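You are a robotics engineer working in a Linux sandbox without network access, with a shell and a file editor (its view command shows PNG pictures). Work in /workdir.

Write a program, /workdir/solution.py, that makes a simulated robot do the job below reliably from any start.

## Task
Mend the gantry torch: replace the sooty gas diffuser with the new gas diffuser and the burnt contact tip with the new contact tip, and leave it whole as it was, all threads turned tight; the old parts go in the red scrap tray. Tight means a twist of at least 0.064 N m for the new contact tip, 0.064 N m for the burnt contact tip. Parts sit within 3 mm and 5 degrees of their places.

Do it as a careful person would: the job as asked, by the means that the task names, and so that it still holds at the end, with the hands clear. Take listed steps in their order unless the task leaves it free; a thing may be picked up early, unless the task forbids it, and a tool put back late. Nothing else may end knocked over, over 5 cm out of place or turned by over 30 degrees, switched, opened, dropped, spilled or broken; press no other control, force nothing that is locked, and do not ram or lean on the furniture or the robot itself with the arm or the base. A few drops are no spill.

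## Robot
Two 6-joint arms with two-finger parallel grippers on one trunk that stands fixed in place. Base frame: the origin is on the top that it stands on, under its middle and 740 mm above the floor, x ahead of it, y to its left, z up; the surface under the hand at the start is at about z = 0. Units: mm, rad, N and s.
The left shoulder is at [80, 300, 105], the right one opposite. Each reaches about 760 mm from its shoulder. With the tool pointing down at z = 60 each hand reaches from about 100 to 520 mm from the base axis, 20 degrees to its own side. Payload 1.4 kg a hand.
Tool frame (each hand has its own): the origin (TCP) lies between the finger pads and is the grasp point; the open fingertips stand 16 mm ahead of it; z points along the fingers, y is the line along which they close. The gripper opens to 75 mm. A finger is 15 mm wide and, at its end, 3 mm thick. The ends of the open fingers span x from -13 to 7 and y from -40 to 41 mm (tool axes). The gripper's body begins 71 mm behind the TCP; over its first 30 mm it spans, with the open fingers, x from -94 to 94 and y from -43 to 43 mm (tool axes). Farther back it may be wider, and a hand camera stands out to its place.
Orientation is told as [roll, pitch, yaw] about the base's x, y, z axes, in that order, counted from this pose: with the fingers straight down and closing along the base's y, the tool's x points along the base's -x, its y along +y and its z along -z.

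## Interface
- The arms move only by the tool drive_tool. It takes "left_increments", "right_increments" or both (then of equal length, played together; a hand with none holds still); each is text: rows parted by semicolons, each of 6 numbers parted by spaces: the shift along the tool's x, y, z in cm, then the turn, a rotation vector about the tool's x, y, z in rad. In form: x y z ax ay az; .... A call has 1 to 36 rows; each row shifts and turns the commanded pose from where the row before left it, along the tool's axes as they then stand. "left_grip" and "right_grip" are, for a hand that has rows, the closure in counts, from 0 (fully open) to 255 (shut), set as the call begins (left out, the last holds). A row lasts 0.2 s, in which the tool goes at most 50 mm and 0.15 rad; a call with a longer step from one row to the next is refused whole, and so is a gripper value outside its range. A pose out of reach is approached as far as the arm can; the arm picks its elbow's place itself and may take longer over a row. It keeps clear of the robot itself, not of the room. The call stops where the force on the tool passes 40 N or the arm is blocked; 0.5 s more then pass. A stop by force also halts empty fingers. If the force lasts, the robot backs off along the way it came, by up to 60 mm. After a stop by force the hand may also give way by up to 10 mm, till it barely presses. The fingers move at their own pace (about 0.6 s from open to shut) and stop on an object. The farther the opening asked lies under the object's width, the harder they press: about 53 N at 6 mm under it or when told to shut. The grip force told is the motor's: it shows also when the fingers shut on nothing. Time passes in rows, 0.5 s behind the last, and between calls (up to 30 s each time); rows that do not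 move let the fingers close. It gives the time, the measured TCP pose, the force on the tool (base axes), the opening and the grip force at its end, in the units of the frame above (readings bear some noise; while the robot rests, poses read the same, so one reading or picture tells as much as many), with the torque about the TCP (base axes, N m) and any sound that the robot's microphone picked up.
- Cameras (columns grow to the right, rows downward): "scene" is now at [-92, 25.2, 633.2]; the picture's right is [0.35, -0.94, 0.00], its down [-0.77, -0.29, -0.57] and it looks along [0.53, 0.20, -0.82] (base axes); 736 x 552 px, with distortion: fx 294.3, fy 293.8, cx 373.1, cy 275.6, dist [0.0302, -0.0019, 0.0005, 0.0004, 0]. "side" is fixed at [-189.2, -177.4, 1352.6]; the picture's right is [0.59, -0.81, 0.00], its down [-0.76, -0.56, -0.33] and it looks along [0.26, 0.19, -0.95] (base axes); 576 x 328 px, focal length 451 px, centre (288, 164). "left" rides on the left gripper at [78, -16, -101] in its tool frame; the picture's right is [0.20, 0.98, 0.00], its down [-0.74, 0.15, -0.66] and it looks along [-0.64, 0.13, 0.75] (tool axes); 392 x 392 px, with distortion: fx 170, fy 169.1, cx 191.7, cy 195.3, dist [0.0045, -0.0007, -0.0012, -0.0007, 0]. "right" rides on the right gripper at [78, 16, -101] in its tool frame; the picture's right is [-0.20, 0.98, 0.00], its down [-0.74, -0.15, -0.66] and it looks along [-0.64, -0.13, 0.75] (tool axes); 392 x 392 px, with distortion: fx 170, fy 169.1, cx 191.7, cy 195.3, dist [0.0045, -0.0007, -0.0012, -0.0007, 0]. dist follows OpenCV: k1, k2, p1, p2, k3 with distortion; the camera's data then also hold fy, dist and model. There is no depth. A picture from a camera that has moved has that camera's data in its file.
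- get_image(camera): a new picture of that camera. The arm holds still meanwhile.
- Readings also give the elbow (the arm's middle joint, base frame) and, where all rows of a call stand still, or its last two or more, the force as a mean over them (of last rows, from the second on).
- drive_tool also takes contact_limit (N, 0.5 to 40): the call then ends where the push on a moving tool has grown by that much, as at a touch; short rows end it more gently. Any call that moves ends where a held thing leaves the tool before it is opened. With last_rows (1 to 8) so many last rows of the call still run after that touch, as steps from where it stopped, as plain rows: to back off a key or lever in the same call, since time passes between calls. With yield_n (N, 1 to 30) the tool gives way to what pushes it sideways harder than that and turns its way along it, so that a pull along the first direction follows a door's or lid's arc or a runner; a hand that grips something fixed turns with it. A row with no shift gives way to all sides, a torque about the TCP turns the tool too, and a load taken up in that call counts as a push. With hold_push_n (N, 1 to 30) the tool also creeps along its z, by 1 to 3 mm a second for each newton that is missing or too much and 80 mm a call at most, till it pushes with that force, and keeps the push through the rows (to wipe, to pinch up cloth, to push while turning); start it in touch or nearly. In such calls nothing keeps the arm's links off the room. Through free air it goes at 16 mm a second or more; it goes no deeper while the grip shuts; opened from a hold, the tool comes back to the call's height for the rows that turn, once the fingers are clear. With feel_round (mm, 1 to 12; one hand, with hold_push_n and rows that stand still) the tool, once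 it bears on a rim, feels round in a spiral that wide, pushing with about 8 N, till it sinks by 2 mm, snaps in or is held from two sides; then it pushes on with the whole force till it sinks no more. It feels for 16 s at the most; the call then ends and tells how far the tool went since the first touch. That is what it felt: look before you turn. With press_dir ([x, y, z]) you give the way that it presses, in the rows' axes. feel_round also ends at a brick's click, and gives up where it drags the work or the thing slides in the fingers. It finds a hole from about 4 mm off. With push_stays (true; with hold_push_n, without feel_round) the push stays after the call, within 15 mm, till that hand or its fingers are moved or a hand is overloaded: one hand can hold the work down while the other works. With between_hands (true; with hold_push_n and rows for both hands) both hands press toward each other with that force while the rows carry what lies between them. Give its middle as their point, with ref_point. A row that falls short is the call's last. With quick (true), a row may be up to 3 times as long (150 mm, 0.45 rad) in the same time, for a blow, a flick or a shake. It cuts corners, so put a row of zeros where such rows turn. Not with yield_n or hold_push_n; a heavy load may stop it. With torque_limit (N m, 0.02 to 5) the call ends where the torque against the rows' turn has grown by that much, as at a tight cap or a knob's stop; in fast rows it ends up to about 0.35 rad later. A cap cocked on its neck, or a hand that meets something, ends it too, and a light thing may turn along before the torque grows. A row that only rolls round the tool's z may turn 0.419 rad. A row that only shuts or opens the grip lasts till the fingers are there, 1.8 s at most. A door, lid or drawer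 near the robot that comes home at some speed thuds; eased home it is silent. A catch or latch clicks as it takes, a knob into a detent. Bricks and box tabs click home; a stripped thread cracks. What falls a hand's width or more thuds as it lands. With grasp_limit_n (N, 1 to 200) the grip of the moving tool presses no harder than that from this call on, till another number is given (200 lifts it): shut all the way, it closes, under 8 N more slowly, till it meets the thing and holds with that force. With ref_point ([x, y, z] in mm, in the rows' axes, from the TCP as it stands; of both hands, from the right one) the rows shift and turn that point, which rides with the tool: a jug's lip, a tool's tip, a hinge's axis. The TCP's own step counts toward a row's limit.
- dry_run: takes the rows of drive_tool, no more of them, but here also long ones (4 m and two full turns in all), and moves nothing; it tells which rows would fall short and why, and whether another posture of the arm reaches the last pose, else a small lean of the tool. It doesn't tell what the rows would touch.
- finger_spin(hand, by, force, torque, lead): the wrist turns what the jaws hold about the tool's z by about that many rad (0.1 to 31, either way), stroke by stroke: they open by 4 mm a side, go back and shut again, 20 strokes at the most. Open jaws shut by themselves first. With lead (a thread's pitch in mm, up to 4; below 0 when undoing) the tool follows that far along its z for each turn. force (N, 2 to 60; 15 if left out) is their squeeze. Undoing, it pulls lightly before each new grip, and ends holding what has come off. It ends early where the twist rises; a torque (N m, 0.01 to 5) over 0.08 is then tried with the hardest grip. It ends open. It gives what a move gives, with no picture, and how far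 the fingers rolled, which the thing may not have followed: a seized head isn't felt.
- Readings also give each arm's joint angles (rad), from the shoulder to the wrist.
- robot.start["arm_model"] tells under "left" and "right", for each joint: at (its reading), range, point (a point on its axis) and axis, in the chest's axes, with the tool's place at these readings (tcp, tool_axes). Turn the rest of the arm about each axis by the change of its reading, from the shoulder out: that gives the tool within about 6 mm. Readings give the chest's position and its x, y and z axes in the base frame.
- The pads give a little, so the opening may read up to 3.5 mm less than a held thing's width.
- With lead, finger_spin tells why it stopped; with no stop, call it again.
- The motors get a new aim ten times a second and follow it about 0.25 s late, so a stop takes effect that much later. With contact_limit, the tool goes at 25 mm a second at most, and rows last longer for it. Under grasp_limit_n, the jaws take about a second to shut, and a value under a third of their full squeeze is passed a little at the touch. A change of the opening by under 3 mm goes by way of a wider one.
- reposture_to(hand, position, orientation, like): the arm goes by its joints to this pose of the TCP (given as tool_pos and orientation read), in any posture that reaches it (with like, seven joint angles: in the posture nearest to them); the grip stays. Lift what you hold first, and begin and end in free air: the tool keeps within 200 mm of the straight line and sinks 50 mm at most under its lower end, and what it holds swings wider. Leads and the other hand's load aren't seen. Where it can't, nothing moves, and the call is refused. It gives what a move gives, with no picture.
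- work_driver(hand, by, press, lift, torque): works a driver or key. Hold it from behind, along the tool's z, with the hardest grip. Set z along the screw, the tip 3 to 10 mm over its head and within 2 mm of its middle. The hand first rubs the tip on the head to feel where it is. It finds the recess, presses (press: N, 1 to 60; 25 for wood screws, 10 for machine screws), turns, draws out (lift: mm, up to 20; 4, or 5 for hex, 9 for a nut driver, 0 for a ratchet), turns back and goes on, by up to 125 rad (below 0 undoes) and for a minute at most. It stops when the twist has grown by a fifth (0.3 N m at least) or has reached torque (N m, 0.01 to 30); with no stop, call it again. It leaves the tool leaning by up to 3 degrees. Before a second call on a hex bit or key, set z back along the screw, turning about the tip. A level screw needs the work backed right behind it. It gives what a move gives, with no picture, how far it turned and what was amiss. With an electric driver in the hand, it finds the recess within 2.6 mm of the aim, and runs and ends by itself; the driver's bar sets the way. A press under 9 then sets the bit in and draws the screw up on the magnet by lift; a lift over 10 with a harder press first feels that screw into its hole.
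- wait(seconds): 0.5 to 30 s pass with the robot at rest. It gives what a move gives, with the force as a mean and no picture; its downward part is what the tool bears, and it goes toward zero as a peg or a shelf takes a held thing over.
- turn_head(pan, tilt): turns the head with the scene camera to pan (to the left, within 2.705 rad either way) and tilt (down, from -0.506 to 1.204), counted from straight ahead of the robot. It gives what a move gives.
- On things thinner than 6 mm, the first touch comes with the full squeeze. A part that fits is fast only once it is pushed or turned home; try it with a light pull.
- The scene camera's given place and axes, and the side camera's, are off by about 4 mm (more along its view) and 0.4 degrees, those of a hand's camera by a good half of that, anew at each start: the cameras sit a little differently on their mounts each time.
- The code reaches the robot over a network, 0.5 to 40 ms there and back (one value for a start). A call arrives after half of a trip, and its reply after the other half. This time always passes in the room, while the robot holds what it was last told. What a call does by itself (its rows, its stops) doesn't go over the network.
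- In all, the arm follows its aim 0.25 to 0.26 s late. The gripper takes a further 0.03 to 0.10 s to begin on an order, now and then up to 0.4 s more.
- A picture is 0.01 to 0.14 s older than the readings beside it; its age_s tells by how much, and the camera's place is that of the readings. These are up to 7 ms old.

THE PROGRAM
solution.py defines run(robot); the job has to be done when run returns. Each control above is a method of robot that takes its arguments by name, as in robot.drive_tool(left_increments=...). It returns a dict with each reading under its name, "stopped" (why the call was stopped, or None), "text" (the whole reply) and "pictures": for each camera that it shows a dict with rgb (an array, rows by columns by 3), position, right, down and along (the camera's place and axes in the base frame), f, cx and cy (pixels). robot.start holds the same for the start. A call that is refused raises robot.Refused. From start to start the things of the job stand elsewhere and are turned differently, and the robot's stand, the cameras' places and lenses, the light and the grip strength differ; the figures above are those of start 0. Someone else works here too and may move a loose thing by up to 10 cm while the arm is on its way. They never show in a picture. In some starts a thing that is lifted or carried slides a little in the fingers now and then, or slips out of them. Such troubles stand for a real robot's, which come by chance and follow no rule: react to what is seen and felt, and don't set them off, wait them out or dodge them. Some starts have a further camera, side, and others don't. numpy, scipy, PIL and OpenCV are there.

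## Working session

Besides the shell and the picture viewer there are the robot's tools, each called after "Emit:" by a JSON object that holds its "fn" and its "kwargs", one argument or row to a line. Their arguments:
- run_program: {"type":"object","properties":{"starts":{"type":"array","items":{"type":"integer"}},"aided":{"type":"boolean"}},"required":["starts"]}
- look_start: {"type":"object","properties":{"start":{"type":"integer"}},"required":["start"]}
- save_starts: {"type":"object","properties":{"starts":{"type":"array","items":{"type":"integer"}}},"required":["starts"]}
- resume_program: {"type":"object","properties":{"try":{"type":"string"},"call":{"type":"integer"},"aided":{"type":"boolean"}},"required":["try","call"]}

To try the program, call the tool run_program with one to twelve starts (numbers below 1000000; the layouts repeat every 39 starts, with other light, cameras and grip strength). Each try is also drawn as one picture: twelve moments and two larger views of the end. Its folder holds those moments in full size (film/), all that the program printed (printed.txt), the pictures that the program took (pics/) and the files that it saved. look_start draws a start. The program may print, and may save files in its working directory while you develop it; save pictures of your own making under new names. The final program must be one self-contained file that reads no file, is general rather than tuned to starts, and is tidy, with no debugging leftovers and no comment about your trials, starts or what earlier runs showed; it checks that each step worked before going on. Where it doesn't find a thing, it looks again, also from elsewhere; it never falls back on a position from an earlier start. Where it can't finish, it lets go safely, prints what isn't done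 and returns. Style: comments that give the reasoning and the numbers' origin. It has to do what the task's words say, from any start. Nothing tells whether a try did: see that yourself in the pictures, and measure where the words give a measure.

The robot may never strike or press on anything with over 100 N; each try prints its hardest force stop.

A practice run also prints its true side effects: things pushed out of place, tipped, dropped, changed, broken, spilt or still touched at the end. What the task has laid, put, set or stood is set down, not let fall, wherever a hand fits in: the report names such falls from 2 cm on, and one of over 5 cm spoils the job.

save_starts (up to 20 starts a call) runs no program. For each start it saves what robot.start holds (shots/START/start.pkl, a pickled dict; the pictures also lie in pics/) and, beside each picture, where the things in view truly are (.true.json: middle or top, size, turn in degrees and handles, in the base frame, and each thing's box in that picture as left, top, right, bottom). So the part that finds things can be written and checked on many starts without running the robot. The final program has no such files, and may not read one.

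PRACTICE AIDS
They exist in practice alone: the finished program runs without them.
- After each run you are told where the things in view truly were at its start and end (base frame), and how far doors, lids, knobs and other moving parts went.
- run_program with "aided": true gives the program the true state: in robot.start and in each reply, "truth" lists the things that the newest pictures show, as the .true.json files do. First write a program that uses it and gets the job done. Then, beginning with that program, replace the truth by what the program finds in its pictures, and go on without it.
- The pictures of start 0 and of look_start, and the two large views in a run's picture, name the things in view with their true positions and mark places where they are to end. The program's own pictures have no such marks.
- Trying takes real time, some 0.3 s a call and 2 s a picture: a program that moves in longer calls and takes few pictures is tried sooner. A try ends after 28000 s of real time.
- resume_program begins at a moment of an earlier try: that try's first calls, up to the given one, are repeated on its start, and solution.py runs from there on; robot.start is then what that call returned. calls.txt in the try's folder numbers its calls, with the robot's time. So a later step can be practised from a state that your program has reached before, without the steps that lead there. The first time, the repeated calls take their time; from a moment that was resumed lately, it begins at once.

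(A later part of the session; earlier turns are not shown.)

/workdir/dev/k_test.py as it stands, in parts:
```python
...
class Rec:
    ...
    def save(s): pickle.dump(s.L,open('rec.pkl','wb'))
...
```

View /workdir/pics/check_end.png

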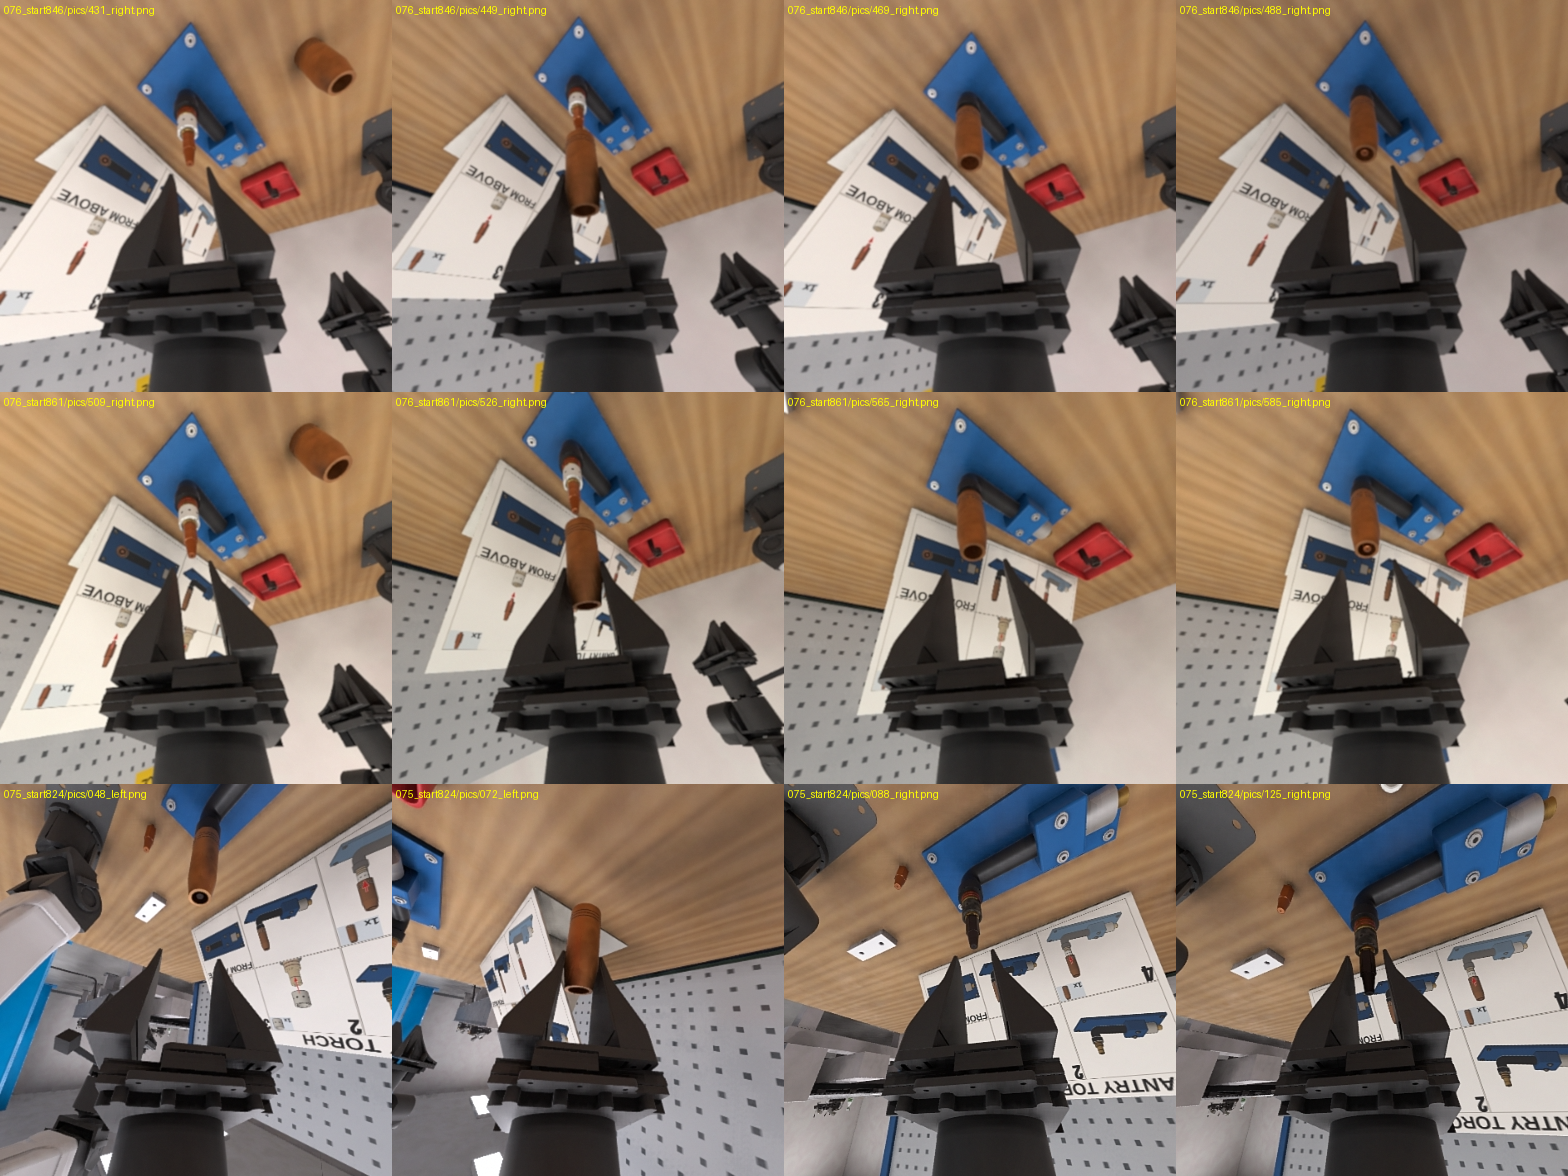

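Emit:
{"fn": "run_program", "kwargs": {
  "starts": [880,883,886,889,892,895,898,901,904,907,910,916]
}}

```text
start 880: the program ran to its end; ended at 1548 s after 760 calls; force stops 0; side effects: none; picture: runs/077_start880/film.png
truly, at the start (base frame, mm): new gas diffuser middle [152.0, -9.0, 10.0], turned 5.0 degrees; new contact tip middle [116.0, -100.0, 23.0], turned -72.0 degrees; long copper nozzle middle [280.0, 60.0, 103.0], turned -90.0 degrees; scrap top [270.0, 360.0, 4.0], turned -90.0 degrees; red scrap tray middle [270.0, 360.0, 16.0], turned -90.0 degrees; leaflet middle [530.0, 123.0, 133.0], turned -103.0 degrees
truly, at the end (base frame, mm): new contact tip middle [280.0, 60.0, 117.0], turned -81.0 degrees; long copper nozzle middle [280.0, 60.0, 103.0], turned 180.0 degrees; sooty gas diffuser middle [264.0, 373.0, 14.0], turned 8.0 degrees; burnt contact tip middle [267.0, 389.0, 27.0], turned 30.0 degrees; scrap top [272.0, 360.0, 4.0], turned -89.0 degrees; red scrap tray middle [272.0, 360.0, 16.0], turned -89.0 degrees; leaflet middle [530.0, 123.0, 133.0], turned -103.0 degrees
Trouble in the step 'take the nozzle off': the left arm stopped: stopped in row 12 (left hand): the held thing left the tool; the commanded pose is now the measured one
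Trouble in the step 'put the nozzle back on': the nozzle is not in the fingers
Trouble in the step 'put the nozzle back on': the left arm stopped: stopped in row 12 (left hand): the held thing left the tool; the commanded pose is now the measured one
Trouble in the step 'put the nozzle back on': the nozzle jams on the way down
The torch is mended.

start 883: the program ran to its end; ended at 1022 s after 494 calls; force stops 0; side effects: none; picture: runs/077_start883/film.png
truly, at the start (base frame, mm): new gas diffuser middle [96.0, -139.0, 10.0], turned 133.0 degrees; new contact tip middle [278.0, -232.0, 23.0], turned 36.0 degrees; long copper nozzle middle [280.0, -140.0, 103.0], turned -90.0 degrees; scrap top [270.0, 160.0, 4.0], turned -90.0 degrees; leaflet middle [498.0, -192.0, 133.0], turned -93.0 degrees; red scrap tray middle [270.0, 160.0, 16.0], turned -90.0 degrees
truly, at the end (base frame, mm): new gas diffuser middle [280.0, -140.0, 89.0], turned 134.0 degrees; long copper nozzle middle [280.0, -140.0, 103.0], turned -90.0 degrees; sooty gas diffuser middle [273.0, 161.0, 14.0], turned -106.0 degrees; burnt contact tip middle [269.0, 128.0, 27.0], turned -1.0 degrees; scrap top [270.0, 160.0, 4.0], turned -90.0 degrees; red scrap tray middle [270.0, 160.0, 16.0], turned -90.0 degrees; leaflet middle [498.0, -192.0, 133.0], turned -93.0 degrees
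The torch is mended.

start 886: the program ran to its end; ended at 1155 s after 556 calls; force stops 0; side effects: none; picture: runs/077_start886/film.png
truly, at the start (base frame, mm): new gas diffuser middle [212.0, -221.0, 10.0], turned 74.0 degrees; new contact tip middle [151.0, -186.0, 23.0], turned -91.0 degrees; long copper nozzle middle [280.0, -140.0, 103.0], turned -90.0 degrees; scrap top [270.0, 160.0, 4.0], turned -90.0 degrees; red scrap tray middle [270.0, 160.0, 16.0], turned -90.0 degrees; leaflet middle [509.0, -9.0, 133.0], turned -88.0 degrees
truly, at the end (base frame, mm): new gas diffuser middle [280.0, -140.0, 89.0], turned 106.0 degrees; new contact tip middle [280.0, -140.0, 117.0], turned -67.0 degrees; long copper nozzle middle [281.0, -140.0, 103.0], turned -101.0 degrees; sooty gas diffuser middle [273.0, 190.0, 14.0], turned -105.0 degrees; burnt contact tip middle [269.0, 129.0, 27.0], turned 0.0 degrees; scrap top [270.0, 160.0, 4.0], turned -90.0 degrees; red scrap tray middle [270.0, 160.0, 16.0], turned -90.0 degrees
Trouble in the step 'take the nozzle off': the right arm stopped: stopped in row 13 (right hand): the held thing left the tool; the commanded pose is now the measured one
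Trouble in the step 'put the sooty gas diffuser in the scrap tray': the sooty gas diffuser does not come off
Trouble in the step 'put the sooty gas diffuser in the scrap tray': the left arm stopped: stopped in row 9 (left hand): the arm was blocked (hand on something outside); the commanded pose is now the measured one
The torch is mended.

start 889: the program ran to its end; ended at 967 s after 448 calls; force stops 0; side effects: none; picture: runs/077_start889/film.png
truly, at the start (base frame, mm): new gas diffuser middle [179.0, -236.0, 10.0], turned 7.0 degrees; new contact tip middle [281.0, -12.0, 23.0], turned 32.0 degrees; long copper nozzle middle [280.0, 60.0, 103.0], turned -90.0 degrees; burnt contact tip middle [280.0, 60.0, 117.0], turned -90.0 degrees; scrap top [270.0, 360.0, 4.0], turned -90.0 degrees; red scrap tray middle [270.0, 360.0, 16.0], turned -90.0 degrees; leaflet middle [442.0, 92.0, 133.0], turned -89.0 degrees
truly, at the end (base frame, mm): new gas diffuser middle [280.0, 60.0, 89.0], turned -23.0 degrees; new contact tip middle [280.0, 60.0, 117.0], turned 49.0 degrees; long copper nozzle middle [280.0, 60.0, 103.0], turned -89.0 degrees; sooty gas diffuser middle [272.0, 332.0, 14.0], turned 15.0 degrees; burnt contact tip middle [271.0, 391.0, 27.0], turned 30.0 degrees; scrap top [270.0, 360.0, 4.0], turned -90.0 degrees; red scrap tray middle [270.0, 360.0, 16.0], turned -90.0 degrees; leaflet middle [442.0, 92.0, 133.0], turned -89.0 degrees
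The torch is mended.

start 892: the program ran to its end; ended at 1224 s after 611 calls; force stops 0; side effects: none; picture: runs/077_start892/film.png
truly, at the start (base frame, mm): new gas diffuser middle [328.0, -175.0, 10.0], turned -65.0 degrees; new contact tip middle [352.0, 18.0, 23.0], turned -160.0 degrees; long copper nozzle middle [280.0, -40.0, 103.0], turned -90.0 degrees; scrap top [270.0, 260.0, 4.0], turned -90.0 degrees; red scrap tray middle [270.0, 260.0, 16.0], turned -90.0 degrees; leaflet middle [517.0, -22.0, 133.0], turned -77.0 degrees
truly, at the end (base frame, mm): new gas diffuser middle [280.0, -40.0, 89.0], turned -50.0 degrees; new contact tip middle [280.0, -40.0, 117.0], turned 180.0 degrees; long copper nozzle middle [280.0, -40.0, 103.0], turned -90.0 degrees; sooty gas diffuser middle [278.0, 292.0, 14.0], turned -89.0 degrees; burnt contact tip middle [277.0, 232.0, 27.0], turned -15.0 degrees; scrap top [270.0, 260.0, 4.0], turned -90.0 degrees; red scrap tray middle [270.0, 260.0, 16.0], turned -90.0 degrees
The torch is mended.

start 895: the program ran to its end; ended at 982 s after 464 calls; force stops 0; side effects: none; picture: runs/077_start895/film.png
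truly, at the start (base frame, mm): new gas diffuser middle [352.0, -25.0, 10.0], turned 109.0 degrees; new contact tip middle [312.0, -187.0, 23.0], turned -20.0 degrees; long copper nozzle middle [280.0, -40.0, 103.0], turned -90.0 degrees; burnt contact tip middle [280.0, -40.0, 117.0], turned -90.0 degrees; scrap top [270.0, 260.0, 4.0], turned -90.0 degrees; red scrap tray middle [270.0, 260.0, 16.0], turned -90.0 degrees; leaflet middle [515.0, 97.0, 133.0], turned -88.0 degrees
truly, at the end (base frame, mm): new gas diffuser middle [280.0, -40.0, 89.0], turned 125.0 degrees; new contact tip middle [280.0, -40.0, 117.0], turned -5.0 degrees; long copper nozzle middle [280.0, -40.0, 103.0], turned -91.0 degrees; sooty gas diffuser middle [272.0, 294.0, 14.0], turned -93.0 degrees; burnt contact tip middle [271.0, 234.0, 27.0], turned 26.0 degrees; scrap top [270.0, 260.0, 4.0], turned -90.0 degrees; red scrap tray middle [270.0, 260.0, 16.0], turned -90.0 degrees; leaflet middle [515.0, 97.0, 133.0], turned -88.0 degrees
Trouble in the step 'fit the new gas diffuser': the new gas diffuser is no longer there
The torch is mended.

start 898: the program ran to its end; ended at 1135 s after 535 calls; force stops 0; side effects: none; picture: runs/077_start898/film.png
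truly, at the start (base frame, mm): new gas diffuser middle [172.0, -250.0, 10.0], turned -123.0 degrees; new contact tip middle [305.0, -321.0, 6.0], turned -100.0 degrees; long copper nozzle middle [230.0, -90.0, 103.0], turned -90.0 degrees; scrap top [220.0, 210.0, 4.0], turned -90.0 degrees; leaflet middle [454.0, -131.0, 133.0], turned -100.0 degrees; red scrap tray middle [220.0, 210.0, 16.0], turned -90.0 degrees
truly, at the end (base frame, mm): new gas diffuser middle [230.0, -90.0, 89.0], turned -169.0 degrees; new contact tip middle [230.0, -90.0, 117.0], turned -76.0 degrees; long copper nozzle middle [230.0, -90.0, 103.0], turned -90.0 degrees; sooty gas diffuser middle [221.0, 243.0, 14.0], turned -105.0 degrees; burnt contact tip middle [226.0, 185.0, 27.0], turned -106.0 degrees; scrap top [220.0, 210.0, 4.0], turned -90.0 degrees; red scrap tray middle [220.0, 210.0, 16.0], turned -90.0 degrees; leaflet middle [454.0, -131.0, 133.0], turned -100.0 degrees
The torch is mended.

start 901: the program ran to its end; ended at 1030 s after 486 calls; force stops 0; side effects: none; picture: runs/077_start901/film.png
truly, at the start (base frame, mm): new gas diffuser middle [200.0, -356.0, 10.0], turned -46.0 degrees; new contact tip middle [169.0, -131.0, 6.0], turned -56.0 degrees; long copper nozzle middle [280.0, -140.0, 103.0], turned -90.0 degrees; scrap top [270.0, 160.0, 4.0], turned -90.0 degrees; red scrap tray middle [270.0, 160.0, 16.0], turned -90.0 degrees; leaflet middle [464.0, -97.0, 133.0], turned -94.0 degrees
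truly, at the end (base frame, mm): new gas diffuser middle [280.0, -140.0, 89.0], turned -46.0 degrees; new contact tip middle [280.0, -140.0, 117.0], turned -151.0 degrees; long copper nozzle middle [279.0, -140.0, 103.0], turned -91.0 degrees; sooty gas diffuser middle [270.0, 160.0, 14.0], turned -62.0 degrees; burnt contact tip middle [270.0, 128.0, 27.0], turned -121.0 degrees; scrap top [270.0, 160.0, 4.0], turned -90.0 degrees; red scrap tray middle [270.0, 160.0, 16.0], turned -90.0 degrees; leaflet middle [464.0, -97.0, 133.0], turned -94.0 degrees
The torch is mended.

start 904: the program ran to its end; ended at 929 s after 441 calls; force stops 0; side effects: none; picture: runs/077_start904/film.png
truly, at the start (base frame, mm): new gas diffuser middle [307.0, -144.0, 10.0], turned 17.0 degrees; new contact tip middle [205.0, -191.0, 23.0], turned -125.0 degrees; long copper nozzle middle [280.0, -40.0, 103.0], turned -90.0 degrees; scrap top [270.0, 260.0, 4.0], turned -90.0 degrees; red scrap tray middle [270.0, 260.0, 16.0], turned -90.0 degrees; leaflet middle [515.0, -33.0, 133.0], turned -89.0 degrees
truly, at the end (base frame, mm): new gas diffuser middle [280.0, -40.0, 89.0], turned 30.0 degrees; new contact tip middle [280.0, -40.0, 117.0], turned -61.0 degrees; long copper nozzle middle [280.0, -40.0, 103.0], turned -91.0 degrees; sooty gas diffuser middle [272.0, 289.0, 14.0], turned -75.0 degrees; burnt contact tip middle [271.0, 230.0, 27.0], turned 22.0 degrees; scrap top [272.0, 259.0, 4.0], turned -90.0 degrees; red scrap tray middle [272.0, 259.0, 16.0], turned -90.0 degrees
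The torch is mended.

start 907: the program ran to its end; ended at 1186 s after 588 calls; force stops 0; side effects: none; picture: runs/077_start907/film.png
truly, at the start (base frame, mm): new gas diffuser middle [346.0, 76.0, 10.0], turned 73.0 degrees; new contact tip middle [256.0, -132.0, 23.0], turned 15.0 degrees; long copper nozzle middle [280.0, -40.0, 103.0], turned -90.0 degrees; scrap top [270.0, 260.0, 4.0], turned -90.0 degrees; red scrap tray middle [270.0, 260.0, 16.0], turned -90.0 degrees; leaflet middle [520.0, 88.0, 133.0], turned -93.0 degrees
truly, at the end (base frame, mm): new gas diffuser middle [280.0, -40.0, 89.0], turned 60.0 degrees; new contact tip middle [280.0, -40.0, 117.0], turned 30.0 degrees; long copper nozzle middle [280.0, -40.0, 103.0], turned -90.0 degrees; sooty gas diffuser middle [272.0, 288.0, 14.0], turned -90.0 degrees; burnt contact tip middle [265.0, 230.0, 27.0], turned -16.0 degrees; scrap top [270.0, 260.0, 4.0], turned -90.0 degrees; red scrap tray middle [270.0, 260.0, 16.0], turned -90.0 degrees
The torch is mended.

start 910: the program ran to its end; ended at 969 s after 459 calls; force stops 0; side effects: none; picture: runs/077_start910/film.png
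truly, at the start (base frame, mm): new gas diffuser middle [184.0, 42.0, 10.0], turned 38.0 degrees; new contact tip middle [304.0, -172.0, 23.0], turned -103.0 degrees; long copper nozzle middle [280.0, -40.0, 103.0], turned -90.0 degrees; burnt contact tip middle [280.0, -40.0, 117.0], turned -90.0 degrees; scrap top [270.0, 260.0, 4.0], turned -90.0 degrees; red scrap tray middle [270.0, 260.0, 16.0], turned -90.0 degrees; leaflet middle [474.0, -77.0, 133.0], turned -87.0 degrees
truly, at the end (base frame, mm): new gas diffuser middle [280.0, -40.0, 89.0], turned 24.0 degrees; new contact tip middle [280.0, -40.0, 117.0], turned -87.0 degrees; long copper nozzle middle [280.0, -40.0, 103.0], turned -90.0 degrees; sooty gas diffuser middle [269.0, 230.0, 14.0], turned -32.0 degrees; burnt contact tip middle [271.0, 293.0, 27.0], turned 7.0 degrees; scrap top [270.0, 260.0, 4.0], turned -90.0 degrees; red scrap tray middle [270.0, 260.0, 16.0], turned -90.0 degrees; leaflet middle [474.0, -77.0, 133.0], turned -87.0 degrees
The torch is mended.

start 916: the program ran to its end; ended at 1109 s after 538 calls; force stops 0; side effects: none; picture: runs/077_start916/film.png
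truly, at the start (base frame, mm): new gas diffuser middle [227.0, -189.0, 10.0], turned 94.0 degrees; new contact tip middle [246.0, -114.0, 23.0], turned -51.0 degrees; long copper nozzle middle [280.0, -40.0, 103.0], turned -90.0 degrees; scrap top [270.0, 260.0, 4.0], turned -90.0 degrees; red scrap tray middle [270.0, 260.0, 16.0], turned -90.0 degrees; leaflet middle [482.0, 84.0, 133.0], turned -78.0 degrees
truly, at the end (base frame, mm): new gas diffuser middle [280.0, -40.0, 89.0], turned 122.0 degrees; new contact tip middle [280.0, -40.0, 117.0], turned -1.0 degrees; long copper nozzle middle [280.0, -40.0, 103.0], turned -90.0 degrees; sooty gas diffuser middle [271.0, 233.0, 14.0], turned -30.0 degrees; burnt contact tip middle [268.0, 291.0, 27.0], turned 15.0 degrees; scrap top [270.0, 260.0, 4.0], turned -90.0 degrees; red scrap tray middle [270.0, 260.0, 16.0], turned -90.0 degrees; leaflet middle [482.0, 84.0, 133.0], turned -78.0 degrees
The torch is mended.
```

```bash
cd /workdir/runs; for d in 077_start886 077_start880; do ls $d; ls $d/pics | grep png | tr '\n' ' '; echo; done; sed -n 175,260p 077_start886/calls.txt | tr '\n' ';'
```

```text
calls.txt
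film
film.png
pics
printed.txt
solution.py
000_left.png 000_right.png 000_scene.png 000_side.png 010_scene.png 014_right.png 018_right.png 023_right.png 030_left.png 034_left.png 039_left.png 043_scene.png 048_right.png 067_scene.png 071_right.png 078_right.png 091_right.png 094_right.png 105_scene.png 106_scene.png 110_right.png 145_right.png 182_right.png 224_right.png 235_right.png 241_right.png 245_scene.png 249_left.png 278_left.png 288_scene.png 293_left.png 295_left.png 304_left.png 310_left.png 313_scene.png 317_right.png 319_right.png 332_right.png 334_right.png 352_right.png 356_scene.png 360_right.png 362_right.png 370_right.png 372_right.png 391_right.png 425_right.png 452_right.png 492_right.png 546_right.png 549_scene.png 554_right.png 556_right.png 567_right.png 569_right.png 594_right.png 606_right.png 609_scene.png 610_scene.png 
calls.txt
film
film.png
pics
printed.txt
solution.py
000_left.png 000_right.png 000_scene.png 000_side.png 010_scene.png 014_right.png 018_right.png 023_right.png 031_left.png 035_left.png 040_left.png 044_scene.png 049_left.png 063_scene.png 067_left.png 075_left.png 082_left.png 085_left.png 095_scene.png 096_scene.png 101_left.png 141_left.png 182_left.png 219_left.png 230_left.png 237_left.png 240_scene.png 244_left.png 259_left.png 265_left.png 268_scene.png 273_left.png 275_left.png 293_left.png 295_left.png 306_left.png 309_scene.png 313_right.png 315_right.png 325_right.png 327_right.png 356_left.png 387_left.png 414_left.png 458_left.png 487_left.png 490_scene.png 494_left.png 496_left.png 509_scene.png 512_left.png 515_left.png 520_right.png 523_right.png 529_right.png 535_right.png 540_right.png 545_left.png 550_left.png 556_left.png 561_right.png 566_right.png 571_right.png 576_left.png 581_left.png 590_scene.png 593_left.png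 596_left.png 601_right.png 604_right.png 610_right.png 615_left.png 620_left.png 625_right.png 630_right.png 635_left.png 638_left.png 644_left.png 646_left.png 656_left.png 658_left.png 697_left.png 699_left.png 738_left.png 747_scene.png 751_right.png 753_right.png 769_right.png 771_right.png 800_left.png 813_left.png 816_scene.png 817_scene.png 
175 388.1 s drive_tool;176 389.6 s drive_tool;177 390.9 s drive_tool;178 395.7 s drive_tool;179 397.2 s drive_tool;180 399.7 s drive_tool;181 404.2 s drive_tool;182 405.8 s drive_tool;183 407.5 s drive_tool;184 409.0 s drive_tool;185 410.3 s drive_tool;186 415.1 s drive_tool;187 415.1 s get_image;188 416.7 s drive_tool;189 418.2 s drive_tool;190 420.9 s drive_tool;191 425.7 s drive_tool;192 427.2 s drive_tool;193 428.9 s drive_tool;194 431.0 s drive_tool;195 431.3 s dry_run;196 436.2 s drive_tool;197 436.2 s get_image;198 439.1 s drive_tool;199 441.4 s drive_tool;200 443.0 s drive_tool;201 444.3 s drive_tool;202 447.0 s drive_tool;203 447.0 s get_image;204 447.1 s dry_run;205 454.1 s drive_tool;206 454.1 s get_image;207 456.4 s drive_tool;208 456.5 s dry_run;209 463.6 s drive_tool;210 463.6 s get_image;211 465.9 s drive_tool;212 467.5 s drive_tool;213 469.0 s drive_tool;214 470.5 s drive_tool;215 472.1 s drive_tool;216 473.6 s drive_tool;217 475.1 s drive_tool;218 476.6 s drive_tool;219 478.1 s drive_tool;220 480.9 s drive_tool;221 483.2 s drive_tool;222 485.2 s wait;223 485.2 s dry_run;224 487.3 s drive_tool;225 487.9 s dry_run;226 490.1 s drive_tool;227 492.1 s wait;228 492.1 s dry_run;229 494.6 s drive_tool;230 495.5 s reposture_to;231 496.0 s dry_run;232 503.8 s drive_tool;233 506.9 s drive_tool;234 507.1 s dry_run;235 514.9 s drive_tool;236 516.3 s drive_tool;237 516.3 s get_image;238 519.0 s drive_tool;239 521.1 s drive_tool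;240 522.6 s drive_tool;241 524.0 s drive_tool;242 526.7 s drive_tool;243 526.8 s dry_run;244 534.7 s drive_tool;245 536.0 s drive_tool;246 536.0 s get_image;247 539.4 s drive_tool;248 539.5 s dry_run;249 547.2 s drive_tool;250 548.5 s drive_tool;251 548.5 s get_image;252 551.1 s drive_tool;253 551.1 s get_image;254 553.1 s drive_tool;255 554.6 s drive_tool;256 556.1 s drive_tool;257 558.9 s drive_tool;258 561.6 s drive_tool;259 562.0 s dry_run;260 566.9 s drive_tool;
```

View /workdir/runs/077_start886/film.png

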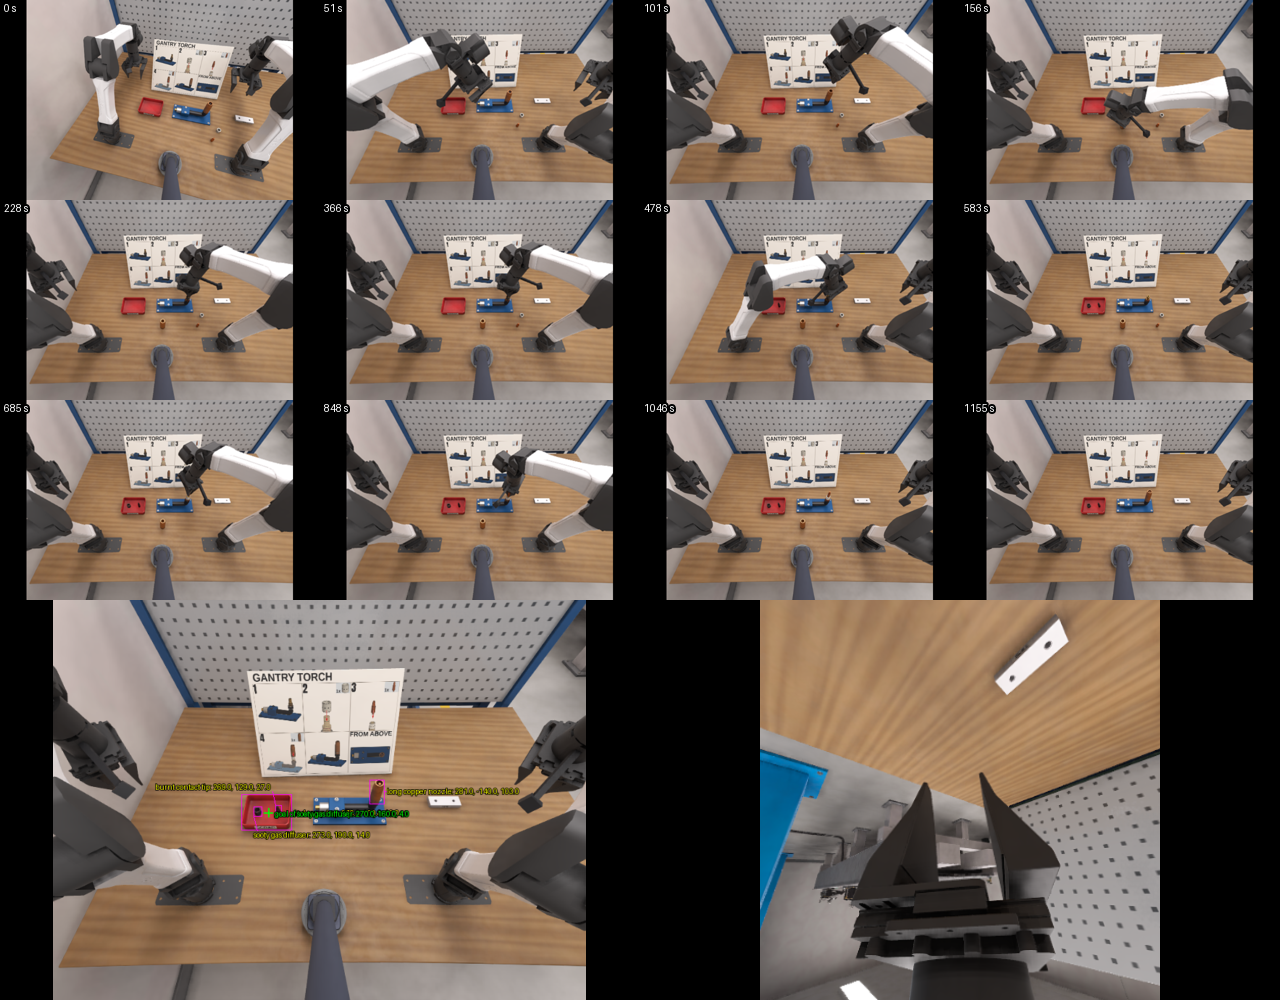

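View /workdir/runs/077_start880/film.png

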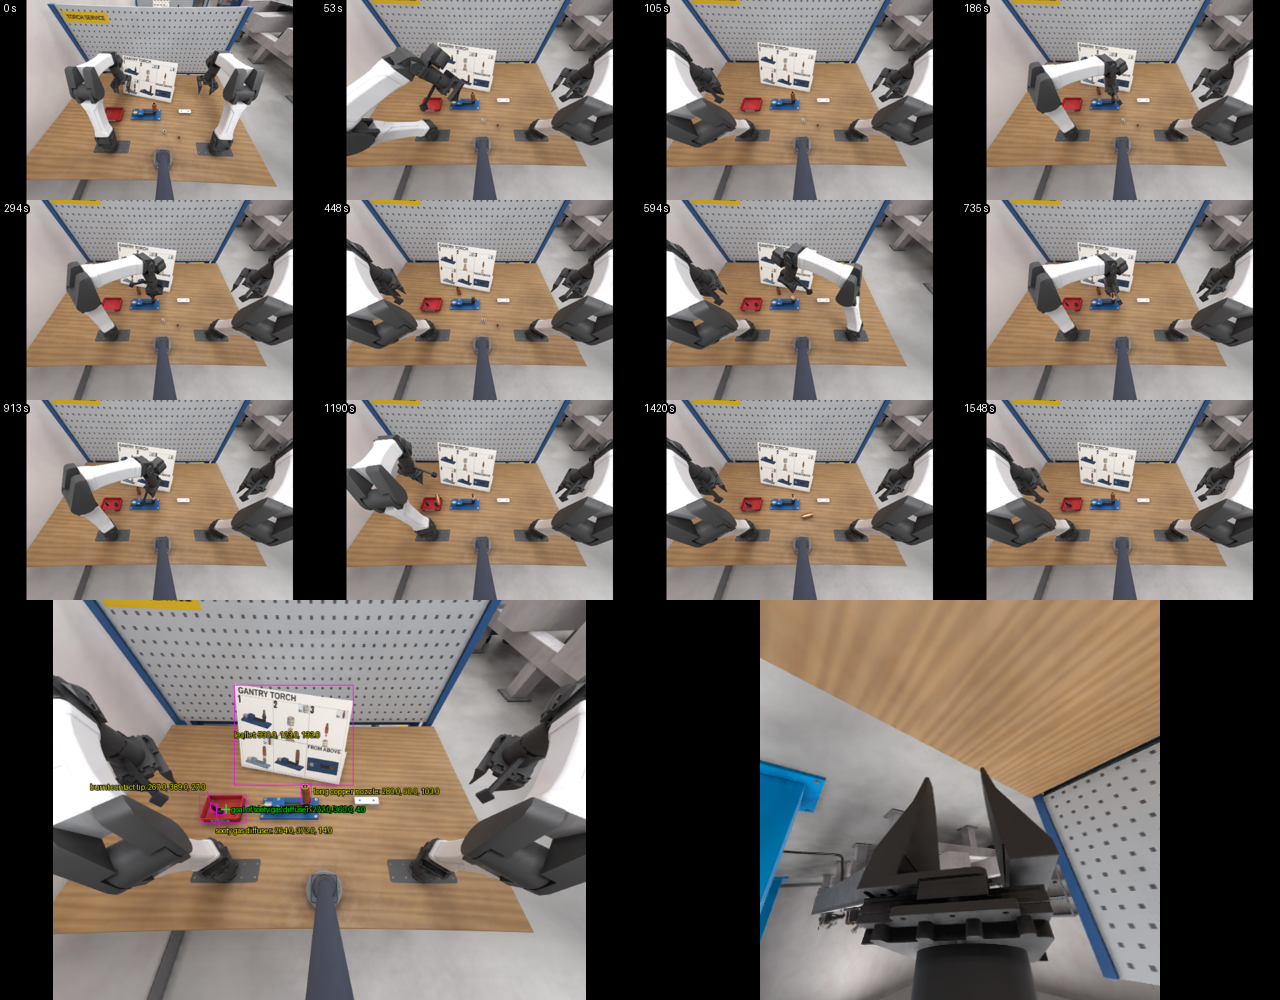

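```bash
cd /workdir/runs; ls 077_start886/film; python3 - <<'E'
from PIL import Image, ImageDraw
import glob
def sheet(files,name,cols=4,W=392):
    im=Image.new('RGB',(cols*W,((len(files)+cols-1)//cols)*W))
    for i,p in enumerate(files):
        a=Image.open(p).convert('RGB')
        if a.size[0]>500: a=a.crop((170,120,562,512))
        a=a.resize((W,W)); ImageDraw.Draw(a).text((4,4),p,fill=(255,255,0)); im.paste(a,((i%cols)*W,(i//cols)*W))
    im.save(name)
d='077_start886/pics/'
sheet([d+x+'.png' for x in '249_left 278_left 288_scene 293_left 295_left 304_left 310_left'.split()]+[sorted(glob.glob('077_start886/film/*'))[6]],'/workdir/pics/c886.png')
d='077_start880/pics/'
sheet([d+x+'.png' for x in '063_scene 085_left 096_scene 490_scene 494_left 496_left 509_scene 512_left 590_scene 635_left 638_left 644_left 646_left 656_left 697_left 699_left'.split()],'/workdir/pics/c880.png')
E
```

```text
00_0s.png
01_51s.png
02_101s.png
03_156s.png
04_228s.png
05_366s.png
06_478s.png
07_583s.png
08_685s.png
09_848s.png
10_1046s.png
11_1155s.png
```

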